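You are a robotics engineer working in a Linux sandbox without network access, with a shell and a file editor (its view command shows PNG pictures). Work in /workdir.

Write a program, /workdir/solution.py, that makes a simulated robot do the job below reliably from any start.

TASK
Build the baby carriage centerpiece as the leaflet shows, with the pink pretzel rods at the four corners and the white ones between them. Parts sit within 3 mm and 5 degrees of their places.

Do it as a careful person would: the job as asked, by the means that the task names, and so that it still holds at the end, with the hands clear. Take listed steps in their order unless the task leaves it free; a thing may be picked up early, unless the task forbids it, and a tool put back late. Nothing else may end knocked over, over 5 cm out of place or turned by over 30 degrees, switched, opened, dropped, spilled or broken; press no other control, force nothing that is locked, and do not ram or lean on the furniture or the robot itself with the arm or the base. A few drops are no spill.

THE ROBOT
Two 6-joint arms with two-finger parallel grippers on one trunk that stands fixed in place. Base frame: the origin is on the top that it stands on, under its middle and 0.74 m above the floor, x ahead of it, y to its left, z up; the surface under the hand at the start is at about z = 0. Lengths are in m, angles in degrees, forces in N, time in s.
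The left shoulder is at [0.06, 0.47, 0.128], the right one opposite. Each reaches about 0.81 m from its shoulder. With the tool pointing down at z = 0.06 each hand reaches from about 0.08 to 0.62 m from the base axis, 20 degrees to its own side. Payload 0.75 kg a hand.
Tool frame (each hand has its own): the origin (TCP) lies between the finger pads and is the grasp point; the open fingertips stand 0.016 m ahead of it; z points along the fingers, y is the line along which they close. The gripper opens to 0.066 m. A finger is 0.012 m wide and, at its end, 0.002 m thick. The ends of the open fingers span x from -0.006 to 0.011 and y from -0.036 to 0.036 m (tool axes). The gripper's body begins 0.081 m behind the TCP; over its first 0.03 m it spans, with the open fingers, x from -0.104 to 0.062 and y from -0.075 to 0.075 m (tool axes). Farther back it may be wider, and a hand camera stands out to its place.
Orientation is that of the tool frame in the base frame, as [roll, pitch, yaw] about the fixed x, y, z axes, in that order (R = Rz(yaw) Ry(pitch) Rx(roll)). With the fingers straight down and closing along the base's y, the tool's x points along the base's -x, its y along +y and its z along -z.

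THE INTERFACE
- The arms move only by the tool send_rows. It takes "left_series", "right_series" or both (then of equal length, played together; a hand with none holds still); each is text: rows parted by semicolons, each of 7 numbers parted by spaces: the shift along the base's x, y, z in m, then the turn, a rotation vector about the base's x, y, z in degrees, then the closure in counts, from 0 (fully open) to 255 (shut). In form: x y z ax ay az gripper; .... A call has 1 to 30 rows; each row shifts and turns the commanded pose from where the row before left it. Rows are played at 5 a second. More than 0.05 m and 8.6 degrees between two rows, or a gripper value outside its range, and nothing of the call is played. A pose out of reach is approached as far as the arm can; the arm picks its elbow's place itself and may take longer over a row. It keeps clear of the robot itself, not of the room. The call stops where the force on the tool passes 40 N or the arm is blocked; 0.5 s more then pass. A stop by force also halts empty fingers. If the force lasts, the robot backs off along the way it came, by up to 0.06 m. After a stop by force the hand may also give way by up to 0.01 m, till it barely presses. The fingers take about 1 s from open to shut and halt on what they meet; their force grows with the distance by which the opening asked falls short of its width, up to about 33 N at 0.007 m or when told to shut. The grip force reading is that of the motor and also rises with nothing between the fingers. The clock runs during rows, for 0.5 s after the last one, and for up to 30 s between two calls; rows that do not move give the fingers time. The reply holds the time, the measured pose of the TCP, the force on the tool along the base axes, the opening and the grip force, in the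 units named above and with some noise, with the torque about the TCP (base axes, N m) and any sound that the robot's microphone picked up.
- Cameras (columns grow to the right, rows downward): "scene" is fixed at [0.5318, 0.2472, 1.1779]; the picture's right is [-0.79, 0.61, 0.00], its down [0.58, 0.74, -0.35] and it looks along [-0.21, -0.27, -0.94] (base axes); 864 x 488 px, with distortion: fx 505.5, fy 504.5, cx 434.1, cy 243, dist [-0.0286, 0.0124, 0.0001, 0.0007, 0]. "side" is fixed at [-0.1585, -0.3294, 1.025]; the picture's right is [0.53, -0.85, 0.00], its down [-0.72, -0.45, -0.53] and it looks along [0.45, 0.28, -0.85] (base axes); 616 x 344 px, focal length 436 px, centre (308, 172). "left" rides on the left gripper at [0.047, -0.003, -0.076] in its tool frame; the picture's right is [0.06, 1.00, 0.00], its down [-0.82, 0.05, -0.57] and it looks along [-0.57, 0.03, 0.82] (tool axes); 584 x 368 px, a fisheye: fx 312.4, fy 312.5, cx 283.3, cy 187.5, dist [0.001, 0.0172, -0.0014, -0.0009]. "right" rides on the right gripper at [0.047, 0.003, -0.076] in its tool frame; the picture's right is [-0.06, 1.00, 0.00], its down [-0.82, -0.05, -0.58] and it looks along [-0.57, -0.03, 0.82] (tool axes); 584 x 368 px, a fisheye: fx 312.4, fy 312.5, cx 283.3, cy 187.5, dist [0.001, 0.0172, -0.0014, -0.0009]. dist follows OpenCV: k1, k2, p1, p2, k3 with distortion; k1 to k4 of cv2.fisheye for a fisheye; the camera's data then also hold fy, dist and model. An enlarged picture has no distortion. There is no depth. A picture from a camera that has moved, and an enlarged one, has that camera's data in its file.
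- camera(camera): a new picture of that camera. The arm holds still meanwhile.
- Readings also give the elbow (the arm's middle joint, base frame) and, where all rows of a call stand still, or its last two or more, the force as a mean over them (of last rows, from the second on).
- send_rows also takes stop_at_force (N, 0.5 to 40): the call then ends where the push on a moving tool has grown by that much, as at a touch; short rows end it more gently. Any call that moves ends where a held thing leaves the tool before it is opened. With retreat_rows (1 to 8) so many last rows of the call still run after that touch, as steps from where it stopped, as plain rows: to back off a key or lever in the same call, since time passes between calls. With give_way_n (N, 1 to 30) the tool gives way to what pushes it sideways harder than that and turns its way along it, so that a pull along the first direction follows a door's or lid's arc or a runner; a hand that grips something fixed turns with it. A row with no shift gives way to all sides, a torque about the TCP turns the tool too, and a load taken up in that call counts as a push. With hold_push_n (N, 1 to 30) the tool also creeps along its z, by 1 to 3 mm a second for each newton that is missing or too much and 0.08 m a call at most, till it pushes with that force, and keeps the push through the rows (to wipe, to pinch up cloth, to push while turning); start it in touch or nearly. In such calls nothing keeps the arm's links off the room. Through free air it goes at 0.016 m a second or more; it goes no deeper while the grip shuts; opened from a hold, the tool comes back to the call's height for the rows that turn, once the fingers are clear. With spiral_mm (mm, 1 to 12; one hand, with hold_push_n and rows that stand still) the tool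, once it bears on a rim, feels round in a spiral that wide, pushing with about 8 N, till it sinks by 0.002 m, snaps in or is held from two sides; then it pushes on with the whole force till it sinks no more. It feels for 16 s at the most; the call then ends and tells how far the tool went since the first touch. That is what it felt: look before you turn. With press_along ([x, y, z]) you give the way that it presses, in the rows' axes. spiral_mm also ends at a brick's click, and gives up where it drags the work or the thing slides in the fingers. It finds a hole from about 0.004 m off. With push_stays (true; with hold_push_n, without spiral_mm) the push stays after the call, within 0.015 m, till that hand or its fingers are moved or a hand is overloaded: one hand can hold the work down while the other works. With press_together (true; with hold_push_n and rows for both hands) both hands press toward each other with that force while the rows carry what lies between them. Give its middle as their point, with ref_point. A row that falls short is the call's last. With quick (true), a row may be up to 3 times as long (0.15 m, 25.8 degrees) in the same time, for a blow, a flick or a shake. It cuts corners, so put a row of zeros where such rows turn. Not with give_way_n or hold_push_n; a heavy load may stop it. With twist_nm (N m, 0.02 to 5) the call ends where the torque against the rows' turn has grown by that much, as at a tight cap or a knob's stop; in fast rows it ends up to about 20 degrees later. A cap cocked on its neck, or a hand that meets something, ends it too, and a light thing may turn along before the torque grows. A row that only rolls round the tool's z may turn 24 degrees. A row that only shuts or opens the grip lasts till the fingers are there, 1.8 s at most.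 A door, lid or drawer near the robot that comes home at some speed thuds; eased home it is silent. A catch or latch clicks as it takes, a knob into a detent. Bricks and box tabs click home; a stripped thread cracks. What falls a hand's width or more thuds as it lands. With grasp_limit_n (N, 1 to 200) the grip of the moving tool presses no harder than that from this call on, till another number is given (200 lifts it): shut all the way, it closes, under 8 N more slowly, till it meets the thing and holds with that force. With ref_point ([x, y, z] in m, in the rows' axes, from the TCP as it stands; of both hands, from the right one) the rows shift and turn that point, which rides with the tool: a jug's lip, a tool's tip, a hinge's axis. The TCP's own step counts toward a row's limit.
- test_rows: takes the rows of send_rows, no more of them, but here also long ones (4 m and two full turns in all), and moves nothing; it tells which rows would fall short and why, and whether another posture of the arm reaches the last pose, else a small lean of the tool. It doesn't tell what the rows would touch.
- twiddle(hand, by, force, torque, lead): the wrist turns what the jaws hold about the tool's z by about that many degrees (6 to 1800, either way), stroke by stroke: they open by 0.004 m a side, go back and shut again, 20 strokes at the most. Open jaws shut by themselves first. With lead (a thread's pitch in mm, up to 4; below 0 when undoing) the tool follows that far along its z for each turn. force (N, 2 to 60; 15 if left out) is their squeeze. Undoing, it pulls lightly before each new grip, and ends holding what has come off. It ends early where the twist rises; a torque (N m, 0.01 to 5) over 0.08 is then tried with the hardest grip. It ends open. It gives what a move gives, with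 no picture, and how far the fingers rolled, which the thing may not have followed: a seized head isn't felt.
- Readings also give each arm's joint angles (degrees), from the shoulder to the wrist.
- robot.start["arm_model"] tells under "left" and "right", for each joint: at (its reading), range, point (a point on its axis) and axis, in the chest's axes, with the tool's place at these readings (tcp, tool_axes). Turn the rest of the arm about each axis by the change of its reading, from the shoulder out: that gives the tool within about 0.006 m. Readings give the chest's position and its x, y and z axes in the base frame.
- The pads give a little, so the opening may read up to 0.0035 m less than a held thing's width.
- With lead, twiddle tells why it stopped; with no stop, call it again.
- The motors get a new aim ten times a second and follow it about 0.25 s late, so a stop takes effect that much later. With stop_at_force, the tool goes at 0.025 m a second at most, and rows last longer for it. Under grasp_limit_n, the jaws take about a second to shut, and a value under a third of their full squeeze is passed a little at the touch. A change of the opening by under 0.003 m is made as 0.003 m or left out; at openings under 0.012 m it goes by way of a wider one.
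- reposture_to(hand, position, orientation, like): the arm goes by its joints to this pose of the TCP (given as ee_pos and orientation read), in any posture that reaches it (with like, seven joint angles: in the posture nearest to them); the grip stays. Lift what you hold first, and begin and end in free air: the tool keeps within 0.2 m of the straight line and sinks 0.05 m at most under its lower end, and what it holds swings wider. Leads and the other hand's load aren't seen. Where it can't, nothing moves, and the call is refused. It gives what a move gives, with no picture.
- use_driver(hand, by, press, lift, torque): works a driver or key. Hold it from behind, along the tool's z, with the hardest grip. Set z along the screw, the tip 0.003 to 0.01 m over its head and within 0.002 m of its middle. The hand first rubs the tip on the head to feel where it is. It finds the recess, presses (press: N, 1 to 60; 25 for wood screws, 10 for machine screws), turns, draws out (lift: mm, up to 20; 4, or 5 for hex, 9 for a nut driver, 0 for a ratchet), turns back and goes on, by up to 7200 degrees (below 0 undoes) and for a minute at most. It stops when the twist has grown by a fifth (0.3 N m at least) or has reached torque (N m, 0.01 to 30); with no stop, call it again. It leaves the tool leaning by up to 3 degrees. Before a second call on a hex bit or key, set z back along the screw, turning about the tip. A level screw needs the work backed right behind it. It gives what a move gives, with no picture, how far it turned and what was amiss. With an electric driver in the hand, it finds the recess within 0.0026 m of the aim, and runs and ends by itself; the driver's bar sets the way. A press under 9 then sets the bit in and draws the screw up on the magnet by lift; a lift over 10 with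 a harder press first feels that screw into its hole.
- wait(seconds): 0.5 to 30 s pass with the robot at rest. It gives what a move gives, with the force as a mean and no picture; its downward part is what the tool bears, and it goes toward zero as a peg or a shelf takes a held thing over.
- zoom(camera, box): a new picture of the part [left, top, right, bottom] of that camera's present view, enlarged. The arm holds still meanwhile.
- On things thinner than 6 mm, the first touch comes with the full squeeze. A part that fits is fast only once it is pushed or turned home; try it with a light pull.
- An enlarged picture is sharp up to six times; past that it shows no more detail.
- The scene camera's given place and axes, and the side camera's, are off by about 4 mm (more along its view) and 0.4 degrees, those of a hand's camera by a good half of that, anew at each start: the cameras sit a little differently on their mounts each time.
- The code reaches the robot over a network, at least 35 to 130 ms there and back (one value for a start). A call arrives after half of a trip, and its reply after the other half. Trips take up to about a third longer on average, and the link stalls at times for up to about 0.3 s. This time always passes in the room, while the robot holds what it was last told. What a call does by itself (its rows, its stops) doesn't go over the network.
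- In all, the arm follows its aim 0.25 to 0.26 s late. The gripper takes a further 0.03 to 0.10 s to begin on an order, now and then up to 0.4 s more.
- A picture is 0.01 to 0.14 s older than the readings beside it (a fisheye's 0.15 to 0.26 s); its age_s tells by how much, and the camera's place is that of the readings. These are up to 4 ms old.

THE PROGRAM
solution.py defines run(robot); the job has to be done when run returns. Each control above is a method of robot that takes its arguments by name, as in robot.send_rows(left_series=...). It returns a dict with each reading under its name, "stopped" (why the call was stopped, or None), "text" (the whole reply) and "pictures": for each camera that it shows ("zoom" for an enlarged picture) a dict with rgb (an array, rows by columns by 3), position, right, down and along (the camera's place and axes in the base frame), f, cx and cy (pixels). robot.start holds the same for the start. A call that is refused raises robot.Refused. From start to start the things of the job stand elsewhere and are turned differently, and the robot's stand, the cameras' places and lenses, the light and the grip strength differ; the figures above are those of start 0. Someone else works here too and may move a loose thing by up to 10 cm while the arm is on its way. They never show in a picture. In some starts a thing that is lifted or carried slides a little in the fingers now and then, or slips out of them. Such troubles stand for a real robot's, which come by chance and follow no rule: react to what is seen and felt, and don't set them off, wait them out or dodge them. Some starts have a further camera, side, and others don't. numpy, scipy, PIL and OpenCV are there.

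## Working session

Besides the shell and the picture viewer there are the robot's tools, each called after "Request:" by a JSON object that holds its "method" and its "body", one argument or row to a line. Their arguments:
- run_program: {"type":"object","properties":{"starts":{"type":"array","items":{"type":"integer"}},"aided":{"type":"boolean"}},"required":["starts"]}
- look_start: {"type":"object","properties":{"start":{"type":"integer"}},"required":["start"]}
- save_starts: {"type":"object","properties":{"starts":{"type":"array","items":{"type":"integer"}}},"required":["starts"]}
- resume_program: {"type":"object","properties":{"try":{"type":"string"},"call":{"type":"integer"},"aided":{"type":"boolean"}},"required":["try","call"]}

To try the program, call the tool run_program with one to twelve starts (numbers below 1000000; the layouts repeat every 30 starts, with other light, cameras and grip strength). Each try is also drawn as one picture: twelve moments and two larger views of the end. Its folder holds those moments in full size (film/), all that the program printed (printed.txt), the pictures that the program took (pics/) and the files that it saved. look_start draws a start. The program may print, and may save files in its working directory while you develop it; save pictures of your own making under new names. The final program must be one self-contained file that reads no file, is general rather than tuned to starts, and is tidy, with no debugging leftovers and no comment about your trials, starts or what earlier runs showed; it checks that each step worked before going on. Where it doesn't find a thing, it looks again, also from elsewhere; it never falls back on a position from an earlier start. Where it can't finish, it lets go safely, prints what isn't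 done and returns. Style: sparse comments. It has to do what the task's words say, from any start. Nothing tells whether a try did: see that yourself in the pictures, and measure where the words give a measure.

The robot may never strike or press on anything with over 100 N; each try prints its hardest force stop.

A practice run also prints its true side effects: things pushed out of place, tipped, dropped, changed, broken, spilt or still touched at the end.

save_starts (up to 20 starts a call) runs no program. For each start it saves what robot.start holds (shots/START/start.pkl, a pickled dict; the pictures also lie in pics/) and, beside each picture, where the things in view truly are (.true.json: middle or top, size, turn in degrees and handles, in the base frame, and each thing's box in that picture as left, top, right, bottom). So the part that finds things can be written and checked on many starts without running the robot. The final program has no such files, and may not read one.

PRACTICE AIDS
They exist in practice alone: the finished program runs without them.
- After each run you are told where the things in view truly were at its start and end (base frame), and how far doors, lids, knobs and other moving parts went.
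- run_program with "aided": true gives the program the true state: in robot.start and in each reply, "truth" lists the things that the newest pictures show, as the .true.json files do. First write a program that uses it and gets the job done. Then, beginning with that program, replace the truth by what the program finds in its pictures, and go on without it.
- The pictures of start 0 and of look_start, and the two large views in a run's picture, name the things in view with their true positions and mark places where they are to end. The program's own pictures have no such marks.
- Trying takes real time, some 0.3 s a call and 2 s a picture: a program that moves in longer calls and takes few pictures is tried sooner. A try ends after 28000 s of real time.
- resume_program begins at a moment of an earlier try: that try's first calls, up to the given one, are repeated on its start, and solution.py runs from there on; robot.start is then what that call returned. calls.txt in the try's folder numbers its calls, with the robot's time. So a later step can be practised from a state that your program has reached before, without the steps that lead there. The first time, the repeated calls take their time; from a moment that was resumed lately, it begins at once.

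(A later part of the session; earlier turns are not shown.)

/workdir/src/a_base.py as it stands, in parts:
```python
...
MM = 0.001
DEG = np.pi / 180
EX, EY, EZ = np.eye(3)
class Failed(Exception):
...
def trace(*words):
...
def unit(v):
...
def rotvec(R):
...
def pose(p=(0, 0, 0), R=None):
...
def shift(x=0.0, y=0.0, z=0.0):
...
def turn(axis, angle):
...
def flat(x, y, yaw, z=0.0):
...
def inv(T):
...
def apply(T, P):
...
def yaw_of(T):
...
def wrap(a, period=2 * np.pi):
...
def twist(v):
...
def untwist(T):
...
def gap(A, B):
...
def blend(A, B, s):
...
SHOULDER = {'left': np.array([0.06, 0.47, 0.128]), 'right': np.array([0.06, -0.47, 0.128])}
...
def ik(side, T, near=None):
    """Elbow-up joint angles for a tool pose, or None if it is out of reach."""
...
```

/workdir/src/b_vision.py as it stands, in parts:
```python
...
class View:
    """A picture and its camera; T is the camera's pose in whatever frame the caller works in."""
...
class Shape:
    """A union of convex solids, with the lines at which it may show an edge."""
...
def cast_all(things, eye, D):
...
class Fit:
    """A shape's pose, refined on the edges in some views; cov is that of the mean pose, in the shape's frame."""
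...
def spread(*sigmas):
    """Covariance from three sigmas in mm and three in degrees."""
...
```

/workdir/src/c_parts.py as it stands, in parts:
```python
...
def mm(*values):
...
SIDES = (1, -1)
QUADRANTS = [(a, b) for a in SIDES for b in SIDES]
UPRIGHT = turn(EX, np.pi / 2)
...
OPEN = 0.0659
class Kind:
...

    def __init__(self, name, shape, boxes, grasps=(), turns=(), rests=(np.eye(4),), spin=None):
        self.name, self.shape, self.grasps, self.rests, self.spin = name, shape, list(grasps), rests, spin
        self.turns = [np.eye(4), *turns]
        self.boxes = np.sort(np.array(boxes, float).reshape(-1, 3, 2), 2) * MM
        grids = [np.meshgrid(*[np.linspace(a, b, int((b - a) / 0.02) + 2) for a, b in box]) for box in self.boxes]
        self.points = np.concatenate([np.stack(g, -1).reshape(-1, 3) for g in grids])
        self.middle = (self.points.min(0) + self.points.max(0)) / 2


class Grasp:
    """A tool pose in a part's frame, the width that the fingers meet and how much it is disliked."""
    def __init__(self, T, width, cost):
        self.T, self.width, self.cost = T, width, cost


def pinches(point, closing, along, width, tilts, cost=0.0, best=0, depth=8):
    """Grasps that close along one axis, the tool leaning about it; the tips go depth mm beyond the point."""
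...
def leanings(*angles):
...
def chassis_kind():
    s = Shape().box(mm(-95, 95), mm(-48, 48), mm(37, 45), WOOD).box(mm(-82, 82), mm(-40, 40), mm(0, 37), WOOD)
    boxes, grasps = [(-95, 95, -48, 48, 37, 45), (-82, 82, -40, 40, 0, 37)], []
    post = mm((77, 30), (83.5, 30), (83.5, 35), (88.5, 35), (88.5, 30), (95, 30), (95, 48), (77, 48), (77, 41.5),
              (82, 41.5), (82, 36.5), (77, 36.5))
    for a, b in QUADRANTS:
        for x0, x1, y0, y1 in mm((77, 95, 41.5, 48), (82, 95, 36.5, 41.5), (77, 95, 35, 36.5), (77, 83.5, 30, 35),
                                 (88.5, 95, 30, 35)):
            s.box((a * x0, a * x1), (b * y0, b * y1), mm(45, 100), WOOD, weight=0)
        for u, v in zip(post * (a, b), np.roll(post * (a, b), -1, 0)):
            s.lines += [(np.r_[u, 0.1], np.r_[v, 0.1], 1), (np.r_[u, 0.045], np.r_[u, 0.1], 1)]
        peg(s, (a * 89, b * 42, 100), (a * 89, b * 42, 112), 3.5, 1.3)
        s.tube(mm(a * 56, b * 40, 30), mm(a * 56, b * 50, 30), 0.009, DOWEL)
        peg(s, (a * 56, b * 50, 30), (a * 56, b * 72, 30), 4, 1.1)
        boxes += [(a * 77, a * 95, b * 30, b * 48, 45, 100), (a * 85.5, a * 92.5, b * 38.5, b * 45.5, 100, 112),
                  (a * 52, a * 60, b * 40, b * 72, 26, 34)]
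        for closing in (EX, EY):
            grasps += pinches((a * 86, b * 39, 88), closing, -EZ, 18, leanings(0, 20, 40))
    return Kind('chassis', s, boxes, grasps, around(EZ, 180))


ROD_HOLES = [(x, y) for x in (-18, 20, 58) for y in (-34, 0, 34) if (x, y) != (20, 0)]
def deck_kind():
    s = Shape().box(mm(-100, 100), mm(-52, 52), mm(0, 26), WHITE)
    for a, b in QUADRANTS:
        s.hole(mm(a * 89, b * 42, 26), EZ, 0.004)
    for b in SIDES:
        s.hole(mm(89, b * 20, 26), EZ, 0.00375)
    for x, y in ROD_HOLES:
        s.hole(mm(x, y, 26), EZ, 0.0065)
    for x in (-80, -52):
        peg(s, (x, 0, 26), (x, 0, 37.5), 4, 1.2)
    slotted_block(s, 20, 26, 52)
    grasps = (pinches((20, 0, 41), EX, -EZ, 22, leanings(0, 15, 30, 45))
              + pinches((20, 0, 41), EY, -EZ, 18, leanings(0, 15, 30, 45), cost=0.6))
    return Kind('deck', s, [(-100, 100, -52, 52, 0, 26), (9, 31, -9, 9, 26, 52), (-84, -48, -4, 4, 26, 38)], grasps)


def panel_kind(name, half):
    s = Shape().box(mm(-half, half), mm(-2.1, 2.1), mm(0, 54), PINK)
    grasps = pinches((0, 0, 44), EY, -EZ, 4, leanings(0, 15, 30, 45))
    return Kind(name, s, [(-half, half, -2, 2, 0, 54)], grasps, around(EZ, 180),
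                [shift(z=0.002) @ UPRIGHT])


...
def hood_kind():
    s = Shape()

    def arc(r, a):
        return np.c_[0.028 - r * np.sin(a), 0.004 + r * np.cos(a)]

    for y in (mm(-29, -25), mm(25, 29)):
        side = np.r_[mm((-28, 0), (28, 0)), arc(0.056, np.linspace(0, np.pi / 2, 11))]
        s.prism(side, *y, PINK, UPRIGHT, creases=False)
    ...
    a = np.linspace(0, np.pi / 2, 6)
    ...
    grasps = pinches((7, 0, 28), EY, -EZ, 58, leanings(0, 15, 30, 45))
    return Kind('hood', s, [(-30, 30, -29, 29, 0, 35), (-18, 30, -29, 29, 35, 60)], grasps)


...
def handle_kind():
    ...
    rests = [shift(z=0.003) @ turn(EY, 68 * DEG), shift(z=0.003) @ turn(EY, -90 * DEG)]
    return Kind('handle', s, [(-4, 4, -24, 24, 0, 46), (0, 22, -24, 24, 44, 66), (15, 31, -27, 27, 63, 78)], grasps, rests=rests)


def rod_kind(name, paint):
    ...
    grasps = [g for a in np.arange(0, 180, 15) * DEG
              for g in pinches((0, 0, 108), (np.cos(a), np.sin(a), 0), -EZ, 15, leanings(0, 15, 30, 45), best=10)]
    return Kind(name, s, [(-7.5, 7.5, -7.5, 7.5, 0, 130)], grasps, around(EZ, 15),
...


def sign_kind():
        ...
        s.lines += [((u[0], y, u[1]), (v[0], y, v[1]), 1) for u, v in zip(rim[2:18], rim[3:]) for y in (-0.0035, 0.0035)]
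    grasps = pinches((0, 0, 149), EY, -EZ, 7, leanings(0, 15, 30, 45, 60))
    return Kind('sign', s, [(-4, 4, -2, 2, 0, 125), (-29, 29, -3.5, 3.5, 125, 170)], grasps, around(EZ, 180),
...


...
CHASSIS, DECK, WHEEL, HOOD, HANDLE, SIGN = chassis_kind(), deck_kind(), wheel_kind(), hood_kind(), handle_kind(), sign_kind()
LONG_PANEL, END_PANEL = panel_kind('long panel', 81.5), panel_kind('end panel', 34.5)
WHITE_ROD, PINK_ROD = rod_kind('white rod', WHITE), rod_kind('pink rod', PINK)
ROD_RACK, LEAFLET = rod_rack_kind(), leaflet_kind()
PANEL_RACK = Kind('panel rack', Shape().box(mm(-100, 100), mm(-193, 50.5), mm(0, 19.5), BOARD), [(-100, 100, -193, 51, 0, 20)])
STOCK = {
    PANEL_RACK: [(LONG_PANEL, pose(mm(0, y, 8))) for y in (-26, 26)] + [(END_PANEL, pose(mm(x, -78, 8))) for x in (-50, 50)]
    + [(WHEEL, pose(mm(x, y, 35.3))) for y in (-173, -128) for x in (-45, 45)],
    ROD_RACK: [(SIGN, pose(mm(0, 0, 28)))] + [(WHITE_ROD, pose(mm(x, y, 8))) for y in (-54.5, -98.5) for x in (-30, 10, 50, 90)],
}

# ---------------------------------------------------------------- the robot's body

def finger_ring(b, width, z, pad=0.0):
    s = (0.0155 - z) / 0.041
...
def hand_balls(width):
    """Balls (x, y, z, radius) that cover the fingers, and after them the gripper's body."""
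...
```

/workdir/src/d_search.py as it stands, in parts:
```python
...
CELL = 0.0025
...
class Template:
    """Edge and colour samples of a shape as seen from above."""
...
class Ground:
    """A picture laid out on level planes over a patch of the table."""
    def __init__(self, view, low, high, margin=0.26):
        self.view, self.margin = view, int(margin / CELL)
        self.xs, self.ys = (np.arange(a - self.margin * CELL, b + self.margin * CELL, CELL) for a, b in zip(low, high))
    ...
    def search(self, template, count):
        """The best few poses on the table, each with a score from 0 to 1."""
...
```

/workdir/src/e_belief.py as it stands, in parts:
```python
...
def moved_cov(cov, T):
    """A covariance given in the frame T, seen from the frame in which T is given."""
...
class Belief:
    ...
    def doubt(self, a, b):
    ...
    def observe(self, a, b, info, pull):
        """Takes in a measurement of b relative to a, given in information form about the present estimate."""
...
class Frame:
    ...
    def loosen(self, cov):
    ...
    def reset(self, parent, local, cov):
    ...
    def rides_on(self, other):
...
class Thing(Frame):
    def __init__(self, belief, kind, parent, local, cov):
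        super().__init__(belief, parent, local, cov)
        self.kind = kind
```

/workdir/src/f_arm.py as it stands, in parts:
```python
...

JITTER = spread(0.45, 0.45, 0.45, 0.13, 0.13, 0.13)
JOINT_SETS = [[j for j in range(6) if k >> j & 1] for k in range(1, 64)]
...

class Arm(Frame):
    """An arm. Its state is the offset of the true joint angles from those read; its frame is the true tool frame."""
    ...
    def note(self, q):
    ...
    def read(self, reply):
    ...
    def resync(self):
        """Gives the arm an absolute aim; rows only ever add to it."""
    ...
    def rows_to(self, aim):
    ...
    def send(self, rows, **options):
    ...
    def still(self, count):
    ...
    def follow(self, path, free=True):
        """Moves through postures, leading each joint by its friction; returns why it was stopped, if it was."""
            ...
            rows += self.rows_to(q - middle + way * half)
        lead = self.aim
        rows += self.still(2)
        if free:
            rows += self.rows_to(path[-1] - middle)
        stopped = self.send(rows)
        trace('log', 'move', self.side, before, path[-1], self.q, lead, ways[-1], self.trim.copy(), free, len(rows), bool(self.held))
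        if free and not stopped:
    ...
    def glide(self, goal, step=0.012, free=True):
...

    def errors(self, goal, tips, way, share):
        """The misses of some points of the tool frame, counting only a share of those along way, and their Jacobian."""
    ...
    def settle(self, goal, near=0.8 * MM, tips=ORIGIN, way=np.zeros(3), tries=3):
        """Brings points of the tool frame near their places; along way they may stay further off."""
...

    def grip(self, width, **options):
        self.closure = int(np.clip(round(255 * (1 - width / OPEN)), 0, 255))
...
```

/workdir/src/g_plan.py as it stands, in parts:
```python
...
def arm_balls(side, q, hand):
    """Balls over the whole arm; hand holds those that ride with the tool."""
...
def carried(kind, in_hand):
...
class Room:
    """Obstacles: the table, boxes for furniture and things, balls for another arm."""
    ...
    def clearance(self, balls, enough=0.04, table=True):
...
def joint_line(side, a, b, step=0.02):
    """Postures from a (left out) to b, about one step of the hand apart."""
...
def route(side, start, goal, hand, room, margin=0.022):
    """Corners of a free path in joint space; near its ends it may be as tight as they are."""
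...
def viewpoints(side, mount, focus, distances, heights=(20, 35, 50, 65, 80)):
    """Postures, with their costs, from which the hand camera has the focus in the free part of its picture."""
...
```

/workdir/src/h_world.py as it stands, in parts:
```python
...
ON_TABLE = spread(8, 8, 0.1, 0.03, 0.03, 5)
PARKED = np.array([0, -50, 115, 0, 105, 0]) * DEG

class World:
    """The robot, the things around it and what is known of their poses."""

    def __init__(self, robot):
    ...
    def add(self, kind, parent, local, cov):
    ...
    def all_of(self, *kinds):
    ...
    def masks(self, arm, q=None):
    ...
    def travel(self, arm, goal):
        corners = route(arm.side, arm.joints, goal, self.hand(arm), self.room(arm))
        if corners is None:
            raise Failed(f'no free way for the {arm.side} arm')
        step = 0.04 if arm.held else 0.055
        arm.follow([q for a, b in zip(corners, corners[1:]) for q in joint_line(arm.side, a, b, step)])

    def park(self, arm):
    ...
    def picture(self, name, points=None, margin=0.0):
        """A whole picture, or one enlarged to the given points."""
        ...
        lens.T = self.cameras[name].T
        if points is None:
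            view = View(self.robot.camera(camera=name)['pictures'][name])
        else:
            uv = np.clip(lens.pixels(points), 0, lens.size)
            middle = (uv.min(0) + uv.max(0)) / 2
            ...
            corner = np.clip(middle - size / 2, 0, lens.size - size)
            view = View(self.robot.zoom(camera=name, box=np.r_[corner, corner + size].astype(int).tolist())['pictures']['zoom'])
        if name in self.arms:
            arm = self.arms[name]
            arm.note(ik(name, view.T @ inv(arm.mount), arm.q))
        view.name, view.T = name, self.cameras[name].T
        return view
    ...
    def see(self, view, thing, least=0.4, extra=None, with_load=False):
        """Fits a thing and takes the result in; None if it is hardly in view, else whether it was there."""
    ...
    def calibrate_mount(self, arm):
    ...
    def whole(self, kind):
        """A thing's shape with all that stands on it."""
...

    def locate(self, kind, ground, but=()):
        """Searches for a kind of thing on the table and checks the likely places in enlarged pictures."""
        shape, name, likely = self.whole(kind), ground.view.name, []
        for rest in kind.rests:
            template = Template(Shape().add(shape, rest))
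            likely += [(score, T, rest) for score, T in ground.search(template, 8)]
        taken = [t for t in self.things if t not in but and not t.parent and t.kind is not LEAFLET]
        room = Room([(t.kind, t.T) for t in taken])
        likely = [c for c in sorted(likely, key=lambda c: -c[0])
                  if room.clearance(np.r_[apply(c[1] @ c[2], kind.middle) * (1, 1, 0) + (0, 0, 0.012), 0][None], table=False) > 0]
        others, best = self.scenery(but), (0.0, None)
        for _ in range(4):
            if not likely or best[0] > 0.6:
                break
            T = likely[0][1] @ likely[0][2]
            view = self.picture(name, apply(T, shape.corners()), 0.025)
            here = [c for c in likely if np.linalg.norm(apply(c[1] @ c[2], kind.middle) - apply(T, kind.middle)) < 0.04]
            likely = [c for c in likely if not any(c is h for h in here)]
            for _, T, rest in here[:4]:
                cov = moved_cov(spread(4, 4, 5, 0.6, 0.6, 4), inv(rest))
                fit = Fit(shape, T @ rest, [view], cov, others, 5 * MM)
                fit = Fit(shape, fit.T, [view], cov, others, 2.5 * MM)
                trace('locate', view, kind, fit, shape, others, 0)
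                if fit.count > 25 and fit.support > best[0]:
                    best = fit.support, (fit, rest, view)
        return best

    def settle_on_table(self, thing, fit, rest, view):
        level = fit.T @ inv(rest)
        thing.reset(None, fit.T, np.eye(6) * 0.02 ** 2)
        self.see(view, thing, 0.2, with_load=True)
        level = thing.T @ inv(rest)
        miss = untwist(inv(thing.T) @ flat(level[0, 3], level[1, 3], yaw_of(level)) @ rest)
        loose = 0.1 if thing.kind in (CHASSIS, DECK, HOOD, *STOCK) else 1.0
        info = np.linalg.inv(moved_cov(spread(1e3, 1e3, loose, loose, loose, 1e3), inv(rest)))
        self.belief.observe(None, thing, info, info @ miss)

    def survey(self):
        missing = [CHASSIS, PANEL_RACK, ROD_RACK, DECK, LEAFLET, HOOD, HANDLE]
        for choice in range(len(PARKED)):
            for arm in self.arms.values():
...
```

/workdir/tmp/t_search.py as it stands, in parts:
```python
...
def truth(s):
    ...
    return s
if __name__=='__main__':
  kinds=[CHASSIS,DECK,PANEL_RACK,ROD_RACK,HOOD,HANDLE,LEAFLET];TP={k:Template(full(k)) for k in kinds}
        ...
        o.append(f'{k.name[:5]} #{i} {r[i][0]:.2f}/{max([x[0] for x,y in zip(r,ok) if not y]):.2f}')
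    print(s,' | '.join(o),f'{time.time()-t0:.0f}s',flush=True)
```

```bash
cd /workdir
python3 - <<'EOF'
s=open('src/f_arm.py').read()
i=s.index('JITTER ='); j=s.index('class Arm(Frame):')
s=s[:i]+s[j:]
s=s.replace('''        lead = self.aim
        rows += self.still(2)
        if free:
            rows += self.rows_to(path[-1] - middle)
        stopped = self.send(rows)
''','''        lead = self.aim
        stopped = self.send(rows + self.still(2) + self.rows_to(path[-1] - middle))
''')
i=s.index('    def errors(')
j=s.index('    def grip(')
s=s[:i]+'''    def settle(self, goal, near=0.8 * MM, tries=3):
        for _ in range(tries):
            distance, angle = gap(self.T, goal)
            if distance + 0.03 * angle < near or self.glide(goal):
                break

'''+s[j:]
open('src/f_arm.py','w').write(s)

s=open('src/c_parts.py').read()
s=s.replace('''    def __init__(self, name, shape, boxes, grasps=(), turns=(), rests=(np.eye(4),), spin=None):
        self.name, self.shape, self.grasps, self.rests, self.spin = name, shape, list(grasps), rests, spin
''','''    def __init__(self, name, shape, boxes, grasps=(), turns=(), rests=(np.eye(4),), spin=None, tips=((0, 0, 0),)):
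        self.name, self.shape, self.grasps, self.rests, self.spin = name, shape, list(grasps), rests, spin
        self.tips = mm(*tips)
''')
s=s.replace('''(-84, -48, -4, 4, 26, 38)], grasps)''','''(-84, -48, -4, 4, 26, 38)], grasps,
                tips=[(a * 89, b * 42, 0) for a, b in QUADRANTS])''')
s=s.replace('''    grasps = pinches((0, 0, 44), EY, -EZ, 4, leanings(0, 15, 30, 45))''','''    grasps = pinches((0, 0, 46), EY, -EZ, 4, leanings(0, 15, 30, 45), depth=16)''')
s=s.replace('''                [shift(z=0.002) @ UPRIGHT])''','''                [shift(z=0.002) @ UPRIGHT], tips=[(a * half, 0, 0) for a in SIDES])''')
s=s.replace('''(-18, 30, -29, 29, 35, 60)], grasps)''','''(-18, 30, -29, 29, 35, 60)], grasps, tips=[(-14, 0, 0), (14, 0, 0)])''')
s=s.replace('''(15, 31, -27, 27, 63, 78)], grasps, rests=rests)''','''(15, 31, -27, 27, 63, 78)], grasps,
                rests=rests, tips=[(0, -20, 0), (0, 20, 0)])''')
s=s.replace("pinches((0, 0, 108), (np.cos(a), np.sin(a), 0), -EZ, 15, leanings(0, 15, 30, 45), best=10)]","pinches((0, 0, 117), (np.cos(a), np.sin(a), 0), -EZ, 15, leanings(0, 15, 30, 45), best=10, depth=16)]")
s=s.replace("pinches((0, 0, 149), EY, -EZ, 7, leanings(0, 15, 30, 45, 60))","pinches((0, 0, 149), EY, -EZ, 7, leanings(0, 15, 30, 45, 60), depth=16)")
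s=s.replace('''    grasps = (pinches((20, 0, 41), EX, -EZ, 22, leanings(0, 15, 30, 45))
              + pinches((20, 0, 41), EY, -EZ, 18, leanings(0, 15, 30, 45), cost=0.6))''','''    grasps = (pinches((20, 0, 43), EX, -EZ, 22, leanings(0, 15, 30, 45), depth=12)
              + pinches((20, 0, 43), EY, -EZ, 18, leanings(0, 15, 30, 45), cost=0.6, depth=12))''')
s=s.replace("pinches((a * 86, b * 39, 88), closing, -EZ, 18, leanings(0, 20, 40))","pinches((a * 86, b * 39, 91), closing, -EZ, 18, leanings(0, 20, 40), depth=14)")
s=s.replace('''        self.T, self.width, self.cost = T, width, cost
''','''        self.T, self.width, self.cost = T, width, cost
        self.opening = min(width + 0.015, OPEN)
''')
s=s.replace('''

# ---------------------------------------------------------------- the robot's body''','''

class Seat:
    """A part's place on the chassis or the deck, how far it slides in (mm) and the way out."""

    def __init__(self, base, T, stroke, way=EZ):
        self.base, self.T, self.stroke, self.way = base, T, stroke * MM, way


def rod_seats(corner):
    return [Seat(DECK, pose(mm(x, y, 6)), 20) for x, y in ROD_HOLES if (x != 20 and y != 0) == corner]


STEPS = [
    (LONG_PANEL, [Seat(CHASSIS, pose(mm(0, b * 39, 45)), 55) for b in SIDES]),
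    (END_PANEL, [Seat(CHASSIS, flat(a * 0.086, 0, np.pi / 2, 0.045), 55) for a in SIDES]),
    (DECK, [Seat(CHASSIS, pose(mm(0, 0, 100)), 12)]),
    (WHEEL, [Seat(CHASSIS, pose(mm(a * 56, b * 56, 30)), 22, b * EY) for a, b in QUADRANTS]),
    (HOOD, [Seat(DECK, pose(mm(-66, 0, 26)), 11.5)]),
    (HANDLE, [Seat(DECK, pose(mm(89, 0, 6)), 20)]),
    (WHITE_ROD, rod_seats(False)),
    (PINK_ROD, rod_seats(True)),
    (SIGN, [Seat(DECK, pose(mm(20, 0, 28)), 24)]),
]


# ---------------------------------------------------------------- the robot's body''')
s=s.replace('''(-84, -48, -4, 4, 26, 38)], grasps,
''','''(-84, -48, -4, 4, 26, 38)], grasps,
''')
open('src/c_parts.py','w').write(s)

s=open('src/h_world.py').read()
s=s.replace('''class World:
    """The robot, the things around it and what is known of their poses."""
''','''class Missing(Failed):
    """A thing is not where it was believed to be."""

    def __init__(self, thing):
        super().__init__(f'the {thing.kind.name} is not where it was')
        self.thing = thing


class World:
    """The robot, the things around it and what is known of their poses."""
''')
s=s.replace('''        corners = route(arm.side, arm.joints, goal, self.hand(arm), self.room(arm))
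        if corners is None:
            raise Failed(f'no free way for the {arm.side} arm')
        step = 0.04 if arm.held else 0.055
        arm.follow([q for a, b in zip(corners, corners[1:]) for q in joint_line(arm.side, a, b, step)])
''','''        if arm.astray:
            arm.resync()
        corners = route(arm.side, arm.joints, goal, self.hand(arm), self.room(arm))
        if corners is None:
            raise Failed(f'no free way for the {arm.side} arm')
        path = []
        for a, b in zip(corners, corners[1:]):
            line = joint_line(arm.side, a, b, 0.04 if arm.held else 0.05)
            path += line[:-1] + [0.3 * line[-2 % len(line)] + 0.7 * b, b]
        if arm.follow(path):
            raise Failed(f'the {arm.side} arm was stopped on its way')
''')
s=s.replace('''        if points is None:
            view = View(self.robot.camera(camera=name)['pictures'][name])
        else:''','''        if points is None:
            reply = self.robot.camera(camera=name)
            view = View(reply['pictures'][name])
        else:''')
s=s.replace('''            view = View(self.robot.zoom(camera=name, box=np.r_[corner, corner + size].astype(int).tolist())['pictures']['zoom'])
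        if name in self.arms:
            arm = self.arms[name]
            arm.note(ik(name, view.T @ inv(arm.mount), arm.q))
''','''            reply = self.robot.zoom(camera=name, box=np.r_[corner, corner + size].astype(int).tolist())
            view = View(reply['pictures']['zoom'])
        for side, arm in self.arms.items():
            if side == name:
                arm.note(ik(name, view.T @ inv(arm.mount), arm.q))
            elif side + '_ee_pos' in reply:
                arm.read(reply)
''')
i=s.index('    def locate(')
s=s[:i]+'''    def locate(self, kind, ground, but=()):
        """Searches for a kind of thing on the table and checks the likely places in enlarged pictures."""
        shape, name, likely = self.whole(kind), ground.view.name, []
        drift = self.cameras[name].T @ inv(ground.eye)
        for rest in kind.rests:
            template = Template(Shape().add(shape, rest))
            likely += [(score, drift @ T @ rest, rest) for score, T in ground.search(template, 8)]
        room = Room([(t.kind, t.T) for t in self.things if t not in but and not t.parent and t.kind is not LEAFLET])
        likely = [c for c in sorted(likely, key=lambda c: -c[0])
                  if room.clearance(np.r_[apply(c[1], kind.middle)[:2], 0.012, 0][None], table=False) > 0]
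        others, best = self.scenery(but), (0.0, None)
        for _ in range(4):
            if not likely or best[0] > 0.62:
                break
            view = self.picture(name, apply(likely[0][1], shape.corners()), 0.025)
            here = [np.linalg.norm(apply(c[1], kind.middle) - apply(likely[0][1], kind.middle)) < 0.04 for c in likely]
            for _, T, rest in [c for c, near in zip(likely, here) if near][:4]:
                cov = moved_cov(spread(4, 4, 5, 0.6, 0.6, 4), inv(rest))
                fit = Fit(shape, T, [view], cov, others, 5 * MM)
                fit = Fit(shape, fit.T, [view], cov, others, 2.5 * MM)
                trace('locate', view, kind, fit, shape, others, 0)
                if fit.count > 25 and fit.support > best[0]:
                    best = fit.support, (fit, rest, view)
            likely = [c for c, near in zip(likely, here) if not near]
        return best

    def settle_on_table(self, thing, fit, rest, view):
        thing.reset(None, fit.T, np.eye(6) * 0.02 ** 2)
        self.belief.observe(self.cameras[view.name], thing, fit.info, np.zeros(6))
        self.level(thing, rest)

    def level(self, thing, rest=np.eye(4)):
        """Takes in that a thing lies on the table."""
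        level = thing.T @ inv(rest)
        miss = untwist(inv(thing.T) @ flat(level[0, 3], level[1, 3], yaw_of(level)) @ rest)
        loose = 0.1 if thing.kind in (CHASSIS, DECK, HOOD, *STOCK) else 2.0
        info = np.linalg.inv(moved_cov(spread(1e3, 1e3, loose, loose, loose, 1e3), inv(rest)))
        self.belief.observe(None, thing, info, info @ miss)

    def outlooks(self, low, high):
        """Pictures of a patch of the table: from the fixed cameras, then from the hands at several places."""
        for arm in self.arms.values():
            self.park(arm)
        for name in self.fixed:
            yield Ground(self.picture(name), low, high)
        xs, ys = (np.linspace(a, b, 2 * int((b - a) / 0.35) + 3)[1::2] for a, b in zip(low, high))
        for focus in [np.array([x, y, 0]) for x in xs for y in ys]:
            for arm in sorted(self.arms.values(), key=lambda a: np.linalg.norm(SHOULDER[a.side] - focus)):
                if not arm.held and self.go_look(arm, focus[None], (0.36, 0.44), 65):
                    yield Ground(self.picture(arm.side), np.maximum(low, focus[:2] - 0.25), np.minimum(high, focus[:2] + 0.25))
                    self.park(arm)
                    break

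    def go_look(self, arm, keys, distances, height, room=None, scenery=None, taste=lambda out: 0):
        """Takes a hand camera to where it sees the key points, best from about the given height in degrees."""
        room, focus = room or self.room(arm), keys.mean(0)
        scenery = [(t.kind.shape, t.T) for t in self.things if t is not arm.held] if scenery is None else scenery
        options = list(viewpoints(arm.side, arm.mount, focus, distances))
        here = apply(inv(arm.camera.T), focus)
        if unit(here) @ unit((0, -0.3, 1)) > 0.95 and 0.85 * min(distances) < np.linalg.norm(here) < 1.15 * max(distances):
            options.append((-2.0, arm.joints, arm.camera.T[:3, 3]))
        if not options:
            return False
        eyes = np.array([eye for _, _, eye in options])
        hidden = np.mean([cast_all(scenery, key, unit(eyes - key))[0] < np.linalg.norm(eyes - key, axis=1) for key in keys], 0)
        scores = [0.25 * cost + 4 * h + 0.15 * np.abs(q - arm.joints).sum() + taste(unit(eye - focus))
                  + ((np.arcsin(unit(eye - focus)[2]) / DEG - height) / 25) ** 2 for (cost, q, eye), h in zip(options, hidden)]
        hand, tried = self.hand(arm), 0
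        for k in np.argsort(scores):
            q = options[k][1]
            if room.clearance(arm_balls(arm.side, q, hand)) > 0.025:
                trace('vantage', arm.side, options[k][2] - focus, 'hidden', float(hidden[k]), 'score', float(scores[k]))
                tried += 1
                if options[k][0] < 0 or self.try_travel(arm, q):
                    return True
                if tried > 3:
                    break
        return False

    def try_travel(self, arm, goal):
        try:
            self.travel(arm, goal)
        except Failed:
            return False
        return True

    def survey(self):
        missing, doubtful = [CHASSIS, PANEL_RACK, ROD_RACK, DECK, LEAFLET, HOOD, HANDLE], {}
        for count, ground in enumerate(self.outlooks((0, -0.62), (0.78, 0.55))):
            for kind in list(missing):
                support, found = self.locate(kind, ground)
                trace('survey', ground.view.name, kind.name, round(support, 2))
                if support > (0.55 if count + 1 < len(self.fixed) else 0.47):
                    thing = self.add(kind, None, found[0].T, ON_TABLE)
                    for part, T in STOCK.get(kind, ()):
                        lean = 2.0 if part in (WHITE_ROD, SIGN) else 1.5
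                        self.add(part, thing, T, spread(0.6, 0.6, 0.3, lean, lean, 1))
                    self.settle_on_table(thing, *found)
                    missing.remove(kind)
            if not missing:
                return
        raise Failed('not found: ' + ', '.join(kind.name for kind in missing))

    def refind(self, thing):
        """Finds a thing that was moved on the table."""
        load, was = [t for t in self.things if t.rides_on(thing)], thing.T
        middle = apply(was, thing.kind.middle)[:2]
        for ground in self.outlooks(middle - 0.16, middle + 0.16):
            support, found = self.locate(thing.kind, ground, load)
            trace('refind', ground.view.name, thing.kind.name, round(support, 2))
            if support > 0.47:
                self.settle_on_table(thing, *found)
                return
        raise Failed(f'the {thing.kind.name} cannot be found')
'''
s=s.replace("missing, doubtful = [CHASSIS, PANEL_RACK, ROD_RACK, DECK, LEAFLET, HOOD, HANDLE], {}","missing = [CHASSIS, PANEL_RACK, ROD_RACK, DECK, LEAFLET, HOOD, HANDLE]")
open('src/h_world.py','w').write(s)
s=open('src/d_search.py').read()
s=s.replace("self.view, self.margin = view, int(margin / CELL)","self.view, self.eye, self.margin = view, view.T, int(margin / CELL)")
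open('src/d_search.py','w').write(s)
s=open('src/e_belief.py').read()
s=s.replace('''        self.kind = kind
''','''        self.kind, self.seat = kind, None

    @property
    def root(self):
        return self.parent.root if isinstance(self.parent, Thing) else self
''')
open('src/e_belief.py','w').write(s)
EOF
cat > src/i_job.py <<'EOF'


# ---------------------------------------------------------------- handling the parts

STATION = flat(0.22, 0.0, 50 * DEG)
BACK = shift(z=-0.05)


def stance(side, poses, width, room):
    """The cost of a few tool poses, for their postures and their room."""
    postures = [ik(side, T) for T in poses]
    cost = max(map(posture_cost, postures))
    if cost > 6:
        return np.inf
    hand = hand_balls(width)
    least = min(room.clearance(arm_balls(side, q, hand), 0.01) for q in postures)
    return np.inf if least < 0.0005 else cost + (max(0.007 - least, 0) / 0.004) ** 2


class Plan:
    """A way to take a thing to a seat; placed is the thing's final pose on the seat's base."""

    def __init__(self, cost, arm, thing, grasp, seat, placed):
        self.cost, self.arm, self.thing, self.grasp, self.seat, self.placed = cost, arm, thing, grasp, seat, placed


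class Builder(World):
    def base_of(self, seat):
        return self.all_of(seat.base)[0]

    @property
    def chassis(self):
        return self.all_of(CHASSIS)[0]

    def lift_for(self, thing):
        return 0.045 if thing.root.kind is not PANEL_RACK else 0.04

    def picks(self, arm, thing):
        """The grasps with which an arm can take a thing, each with its cost."""
        if arm.held:
            return [(0.0, Grasp(inv(thing.local), arm.width, 0))] if arm.held is thing else []
        room, up = self.room(arm, [thing], alone=True), shift(z=self.lift_for(thing))
        costs = [stance(arm.side, [thing.T @ g.T, thing.T @ g.T @ BACK, up @ thing.T @ g.T], g.opening, room) for g in thing.kind.grasps]
        return [(g.cost + 0.6 * cost, g) for cost, g in zip(costs, thing.kind.grasps) if cost < np.inf]

    def plan(self, things, seats, picks, moved=np.eye(4)):
        """The cheapest plan for one of the things, were the carriage moved by the given transform."""
        best, known = None, {}
        room = Room([(t.kind, moved @ t.T if t.rides_on(self.chassis) else t.T) for t in self.things if t not in things])
        options = sorted(((cost, arm, t, g) for (arm, t), found in picks.items() for cost, g in found), key=lambda o: o[0])
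        for cost, arm, thing, grasp in options:
            if best and cost > best.cost:
                break
            for seat in seats:
                base = moved @ self.base_of(seat).T
                out = pose(base[:3, :3] @ seat.way * (seat.stroke + 0.018))
                for turned in thing.kind.turns + ([turn(EZ, np.pi)] if thing.kind is DECK else []):
                    T = base @ seat.T @ turned @ grasp.T
                    key = arm.side, (T.round(3) + 0.0).tobytes()
                    if key not in known:
                        known[key] = stance(arm.side, [T, out @ T, T @ BACK], min(grasp.width + 0.008, OPEN), room)
                    if cost + known[key] < (best.cost if best else np.inf):
                        best = Plan(cost + known[key], arm, thing, grasp, seat, seat.T @ turned)
        return best

    def make_way(self, arm, postures):
        """Parks the other arm if it is near any of these postures."""
        other = self.other(arm)
        balls = arm_balls(other.side, other.joints, self.hand(other))
        if any(Room([], balls).clearance(arm_balls(arm.side, q, self.hand(arm)), 0.06) < 0.035 for q in postures):
            self.park(other)

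    def go(self, arm, T):
        q = ik(arm.side, T)
        if q is None:
            raise Failed(f'a pose is out of the {arm.side} arm\'s reach')
        if not self.try_travel(arm, q):
            self.park(self.other(arm))
            self.travel(arm, q)

    def close_in(self, arm, thing, grasp):
        """Steers the open fingers round a thing and shuts them."""
        root = thing.root
        self.make_way(arm, [ik(arm.side, thing.T @ grasp.T @ B) for B in (np.eye(4), BACK)])
        arm.closure = int(round(255 * (1 - grasp.opening / OPEN)))
        self.go(arm, shift(z=0.02) @ thing.T @ grasp.T @ BACK)
        view = self.picture(arm.side)
        if self.see(view, root, with_load=True) is False:
            raise Missing(root)
        for back in (0.045, 0.022):
            arm.settle(thing.T @ grasp.T @ shift(z=-back), 2 * MM, 2)
            view = self.picture(arm.side, apply(thing.T, thing.kind.points), 0.025)
            seen = [self.see(view, t, with_load=t is not thing) for t in dict.fromkeys((root, thing))]
            trace('close in', thing.kind.name, seen, untwist(inv(thing.T @ grasp.T) @ arm.T) / np.r_[[MM] * 3, [DEG] * 3])
            if seen[-1] is False:
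                raise Missing(thing if seen[0] else root)
        arm.settle(thing.T @ grasp.T @ shift(z=-0.012), 1 * MM, 2)
        arm.settle(thing.T @ grasp.T, 1.2 * MM, 2)
        before = untwist(inv(thing.T @ grasp.T) @ arm.T) / np.r_[[MM] * 3, [DEG] * 3]
        arm.grip(0)
        trace('gripped', thing.kind.name, arm.width / MM, before, untwist(inv(thing.T @ grasp.T) @ arm.T) / np.r_[[MM] * 3, [DEG] * 3])
        if not -0.005 < arm.width - grasp.width < 0.004:
            self.let_go(arm, grasp.opening)
            raise Missing(thing)

    def take(self, arm, thing, grasp):
        root, lift = thing.root, self.lift_for(thing)
        self.close_in(arm, thing, grasp)
        off = untwist(inv(arm.T) @ thing.T @ grasp.T) * (1, 0, 1, 0, 1, 0)
        local = twist(off) @ inv(grasp.T)
        thing.reset(arm, local, moved_cov(spread(1.2, 0.25, 1.2, 0.8, 2, 0.8), inv(local)))
        arm.held = thing
        if root is not thing:
            root.loosen(spread(1, 1, 0, 0, 0, 0.5))
        arm.glide(shift(z=lift) @ arm.T, 0.006, free=False)
        trace('lifted', arm.width / MM)

    def let_go(self, arm, opening):
        arm.grip(opening)
        arm.glide(arm.T @ BACK, 0.008, free=False)

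    def watch(self, plan, names, wide):
        """Looks at the held part and its base; returns whether each was found."""
        base, thing, seen = self.base_of(plan.seat), plan.thing, []
        mouths = apply(base.T @ pose(plan.seat.way * plan.seat.stroke) @ plan.placed, thing.kind.tips)
        for name in names:
            points = np.r_[mouths, apply(thing.T, thing.kind.points if wide else thing.kind.tips)]
            if name == plan.arm.side:
                points = np.r_[apply(base.T, base.kind.points), apply(thing.T, thing.kind.points)]
            view = self.picture(name, points, 0.06 if wide else 0.035)
            seen.append([self.see(view, base, with_load=wide), self.see(view, thing)])
        link = self.belief.doubt(base, thing)
        trace('watch', seen, self.misfit(plan) / np.r_[[MM] * 3, [DEG] * 3], np.sqrt(np.diag(link)) / np.r_[[MM] * 3, [DEG] * 3])
        return seen

    def misfit(self, plan):
        """Shift and turn of a thing from its place, in the axes of its base."""
        T = inv(self.base_of(plan.seat).T) @ plan.thing.T
        return np.r_[T[:3, 3] - plan.placed[:3, 3], rotvec(T @ inv(plan.placed))]

    def put(self, plan):
        arm, thing, seat, base = plan.arm, plan.thing, plan.seat, self.base_of(plan.seat)
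        observer = self.other(arm)

        def goal(height, aside=np.zeros(3)):
            return base.T @ pose(seat.way * height + aside) @ plan.placed @ inv(thing.local)

        def height():
            return self.misfit(plan)[:3] @ seat.way

        hover = goal(seat.stroke + 0.016)
        postures = [ik(arm.side, T) for T in (hover, goal(0), goal(0) @ BACK, shift(z=0.04) @ hover)]
        balls = np.concatenate([arm_balls(arm.side, q, self.hand(arm)) for q in postures if q is not None]) + (0, 0, 0, 0.01)
        rest = [t for t in self.things if t is not thing]
        keys = np.concatenate([apply(goal(seat.stroke + h) @ thing.local, thing.kind.tips) for h in (0.002, 0.008)])
        scenery = [(t.kind.shape, t.T) for t in rest] + self.masks(arm, postures[0])
        self.go_look(observer, keys, (0.2, 0.26, 0.32), 42, Room([(t.kind, t.T) for t in rest], balls), scenery,
                     lambda out: 0.5 * (1 - abs(out @ hover[:3, 1])))
        self.go(arm, hover)
        names = observer.side, arm.side
        thing.loosen(moved_cov(spread(1, 0.1, 1, 0.3, 1.5, 0.3), inv(thing.local)))
        self.watch(plan, names, True)
        arm.settle(goal(seat.stroke + 0.007), 1.5 * MM, 2)
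        self.watch(plan, names, False)
        rng = np.random.default_rng(0)
        for peck in range(25):
            aside = np.cross(seat.way, rng.normal(size=3)) * min(peck * 0.04, 0.5) * MM
            arm.settle(goal(seat.stroke + 0.003, aside), 1.0 * MM, 2)
            if peck % 4 == 0:
                self.watch(plan, names[:1], False)
            arm.glide(goal(seat.stroke - 0.0045, aside), 0.003, free=False)
            trace('peck', peck, (self.misfit(plan) - np.r_[seat.way * seat.stroke, 0, 0, 0]) / np.r_[[MM] * 3, [DEG] * 3])
            if height() < seat.stroke - 0.0022:
                break
        else:
            raise Failed(f'the {thing.kind.name} does not go in')
        for _ in range(3):
            arm.glide(goal(-0.002), 0.004, free=False)
            trace('home', self.misfit(plan) / np.r_[[MM] * 3, [DEG] * 3])
            if height() < 0.001:
                break
        arm.held, thing.seat = None, seat
        self.let_go(arm, min(plan.grasp.width + 0.01, OPEN))
        thing.reset(base, plan.placed, spread(0.7, 0.7, 2, 1.5, 1.5, 1.5))
        self.chassis.loosen(spread(1, 1, 0, 0, 0, 0.5))
        self.watch(plan, names, True)

    def stations(self):
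        """Poses of the carriage with room to turn, the handiest for both arms first."""
        room = Room([(t.kind, t.T) for t in self.things if not t.rides_on(self.chassis) and not isinstance(t.parent, Arm)])
        spots = []
        for x in np.arange(0.18, 0.4, 0.01):
            for y in np.arange(-0.12, 0.13, 0.01):
                free = room.clearance(np.array([[x, y, 0.02, 0.107]]), table=False)
                spots.append((np.hypot(x - STATION[0, 3], 2 * (y - STATION[1, 3])) + 6 * max(0.012 - free, 0), x, y))
        chosen = []
        for cost, x, y in sorted(spots):
            if all(np.hypot(x - u, y - v) > 0.035 for _, u, v in chosen) and len(chosen) < 5:
                chosen.append((cost, x, y))
        poses = [(cost + abs(a) * 0.002, flat(x, y, yaw_of(STATION) + a * DEG + half)) for cost, x, y in chosen
                 for a in (0, 20, -20, 40, -40) for half in (0, np.pi)]
        return [T for _, T in sorted(poses, key=lambda p: p[0] + 0.005 * gap(p[1], self.chassis.T)[1])]

    def tracks(self, goal):
        """Free ways on the table from the carriage's pose to another."""
        carriage, start = [t for t in self.things if t.rides_on(self.chassis)], self.chassis.T
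        room = Room([(t.kind, t.T) for t in self.things if t not in carriage and not isinstance(t.parent, Arm)])
        body = np.concatenate([carried(t.kind, inv(start) @ t.T) for t in carriage])
        need = min(0.006, room.clearance(np.c_[apply(start, body[:, :3]), body[:, 3]], table=False) - 0.001)
        way, short = goal[:2, 3] - start[:2, 3], wrap(yaw_of(goal) - yaw_of(start))
        for angle in [short] + [short - np.sign(short) * 2 * np.pi] * (abs(short) > 2.4):
            for first, last in ((0, 1), (0.5, 1), (0, 0.5)):
                s = np.linspace(0, 1, int((np.linalg.norm(way) + 0.1 * abs(angle)) / 0.008) + 2)
                turned, gone = np.clip((s - first) / (last - first), 0, 1), np.clip((s - 0.5 * (last < 1)) / (1 - 0.5 * (first or last < 1) - 0), 0, 1)
                gone = s if (first, last) == (0, 1) else np.clip(2 * s - (last < 1), 0, 1)
                track = [flat(*(start[:2, 3] + g * way), yaw_of(start) + t * angle) for t, g in zip(turned, gone)]
                if all(room.clearance(np.c_[apply(T, body[:, :3]), body[:, 3]], table=False) > need for T in track):
                    yield track

    def shove_plan(self, goal):
        """An arm, a part of the carriage, a grasp and a track by which to slide the carriage to a pose."""
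        chassis = self.chassis
        carriage = [t for t in self.things if t.rides_on(chassis)]
        handles = [t for t in carriage if t.kind in (CHASSIS, LONG_PANEL, DECK, HOOD)]
        outside = Room([(t.kind, t.T) for t in self.things if t not in carriage and not isinstance(t.parent, Arm)])
        for track in self.tracks(goal):
            best = (np.inf,)
            for arm in [a for a in self.arms.values() if not a.held]:
                for thing in handles:
                    room = self.room(arm, [thing], alone=True)
                    for grasp in thing.kind.grasps:
                        held = inv(chassis.T) @ thing.T @ grasp.T
                        postures = [ik(arm.side, T @ held) for T in track]
                        cost = 2 * grasp.cost + max(map(posture_cost, postures))
                        if cost < best[0] and np.abs(np.diff(postures, axis=0)).max() < 1:
                            cost += stance(arm.side, [track[0] @ held, track[0] @ held @ BACK], grasp.opening, room)
                            cost += stance(arm.side, [T @ held for T in track[::3]] + [goal @ held @ BACK], grasp.opening, outside)
                            if cost < best[0]:
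                                best = cost, arm, thing, grasp, track
            if best[0] < 8:
                return best[1:]

    def shove(self, arm, thing, grasp, track):
        chassis = self.chassis
        self.park(self.other(arm))
        self.close_in(arm, thing, grasp)
        held, drift = inv(chassis.T) @ arm.T, chassis.T @ inv(track[0])
        path = [ik(arm.side, shift(z=0.001) @ blend(drift @ T, T, s) @ held) for T, s in zip(track, np.linspace(0, 1, len(track)))]
        if all(q is not None for q in path):
            arm.follow(path, free=False)
        T = arm.T @ inv(held)
        chassis.reset(None, flat(T[0, 3], T[1, 3], yaw_of(T)), spread(4, 4, 0.1, 0.05, 0.05, 4))
        self.let_go(arm, grasp.opening)
        arm.glide(shift(z=0.03) @ arm.T)
        if not self.see(self.picture(arm.side), chassis, with_load=True):
            raise Missing(chassis)
        trace('shoved', untwist(inv(track[-1]) @ chassis.T) / np.r_[[MM] * 3, [DEG] * 3])

    def fit_part(self, kind, seats):
        """Takes one part of a kind to one of the seats."""
        things = [t for t in self.all_of(kind) if not t.seat]
        picks = {(arm, t): self.picks(arm, t) for arm in self.arms.values() for t in things}
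        plan = self.plan(things, seats, picks)
        if not plan or plan.cost > 4 or not any(t.seat for t in self.things) and gap(self.chassis.T, STATION)[0] > 0.01 and not self.shoved:
            for T in self.stations():
                there = self.plan(things, seats, picks, T @ inv(self.chassis.T))
                shove = there and there.cost < 4 and self.shove_plan(T)
                if shove:
                    trace('shove', T[:2, 3], yaw_of(T) / DEG, shove[0].side, shove[1].kind.name)
                    self.shoved = True
                    self.shove(*shove)
                    return
        if not plan:
            raise Failed(f'no way to fit a {kind.name}')
        trace('plan', kind.name, plan.arm.side, float(plan.cost), plan.seat.T[:3, 3] / MM, 'tilt', float(np.arccos(-plan.grasp.T[2, 2]) / DEG))
        if not plan.arm.held:
            self.take(plan.arm, plan.thing, plan.grasp)
        self.put(plan)

    shoved = False

    def build(self):
        for arm in self.arms.values():
            self.calibrate_mount(arm)
        self.survey()
        for kind, seats in STEPS:
            troubles = 0
            while True:
                free = [s for s in seats if not any(t.seat is s for t in self.things)]
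                if not free:
                    break
                try:
                    self.fit_part(kind, free)
                except Missing as trouble:
                    trace('trouble', str(trouble))
                    troubles += 1
                    if troubles > 2:
                        raise
                    self.refind(trouble.thing.root)
EOF
cat > tmp/fake.py <<'EOF'
from dev import *
import time
from t_search import truth
class Fake:
    class Refused(Exception): pass
    def __init__(s,n): s.start=pickle.load(open(f'shots/{n}/start.pkl','rb'))
def world(n):
    w=Builder(Fake(n));tr=truth(n)
    for k,T in tr.items():
        if k is HANDLE: T=T@pose(-apply(k.rests[0],k.middle)*(1,1,0))@k.rests[0]
        t=w.add(k,None,T,ON_TABLE)
        for p,S in STOCK.get(k,()): w.add(p,t,S,ON_TABLE)
    for t in w.all_of(WHITE_ROD)[::2]: t.kind=PINK_ROD
    for a in w.arms.values(): a.q=PARKED.copy()
    return w
if __name__=='__main__':
  for n in map(int,sys.argv[1:]):
    w=world(n);t0=time.time();o=[]
    if len(w.things)<23: print(n,'incomplete',[t.kind.name for t in w.things if not t.parent]);continue
    def shove(arm,thing,grasp,track): o.append(f'<{arm.side[0]} {thing.kind.name[:4]} {track[-1][0,3]:.2f},{track[-1][1,3]:.2f},{yaw_of(track[-1])/DEG:.0f}>');w.chassis.local=track[-1]
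    def put(p): o.append(f'{p.thing.kind.name[0]}{p.arm.side[0]}{p.cost:.1f}');p.thing.reset(w.base_of(p.seat),p.placed,ON_TABLE);p.thing.seat=p.seat
    w.shove,w.put,w.take,w.survey,w.calibrate_mount=shove,put,lambda *a:0,lambda:0,lambda a:0
    try: w.build()
    except Failed as e: o.append('FAILED '+str(e))
    print(n,f'{time.time()-t0:.0f}s',*o)
EOF
PYTHONPATH=/workdir/tmp ./py tmp/fake.py 0 1 2 3 2>&1 | tail -20; cat py
```

```text
Traceback (most recent call last):
  File "/workdir/tmp/fake.py", line 1, in <module>
    from dev import *
  File "/workdir/dev.py", line 3, in <module>
    import plt
  File "/workdir/plt.py", line 1, in <module>
    import cv2, numpy as np
ModuleNotFoundError: No module named 'cv2'
#!/bin/sh
PYTHONPATH=/workdir:$PYTHONPATH exec python3 "$@"
```

```bash
cd /workdir && ./py tmp/fake.py 0 1 2 3 2>&1 | tail -20
```

```text
Traceback (most recent call last):
  File "/workdir/tmp/fake.py", line 23, in <module>
    try: w.build()
         ~~~~~~~^^
  File "/workdir/src/i_job.py", line 293, in build
    self.fit_part(kind, free)
    ~~~~~~~~~~~~~^^^^^^^^^^^^
  File "/workdir/src/i_job.py", line 267, in fit_part
    shove = there and there.cost < 4 and self.shove_plan(T)
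                                         ~~~~~~~~~~~~~~~^^^
  File "/workdir/src/i_job.py", line 226, in shove_plan
    for track in self.tracks(goal):
                 ~~~~~~~~~~~^^^^^^
  File "/workdir/src/i_job.py", line 211, in tracks
    for angle in [short] + [short - np.sign(short) * 2 * np.pi] * (abs(short) > 2.4):
                           ~~~~~~~~~~~~~~~~~~~~~~~~~~~~~~~~~~~~~^~~~~~~~~~~~~~~~~~~~
TypeError: can't multiply sequence by non-int of type 'numpy.bool'
```

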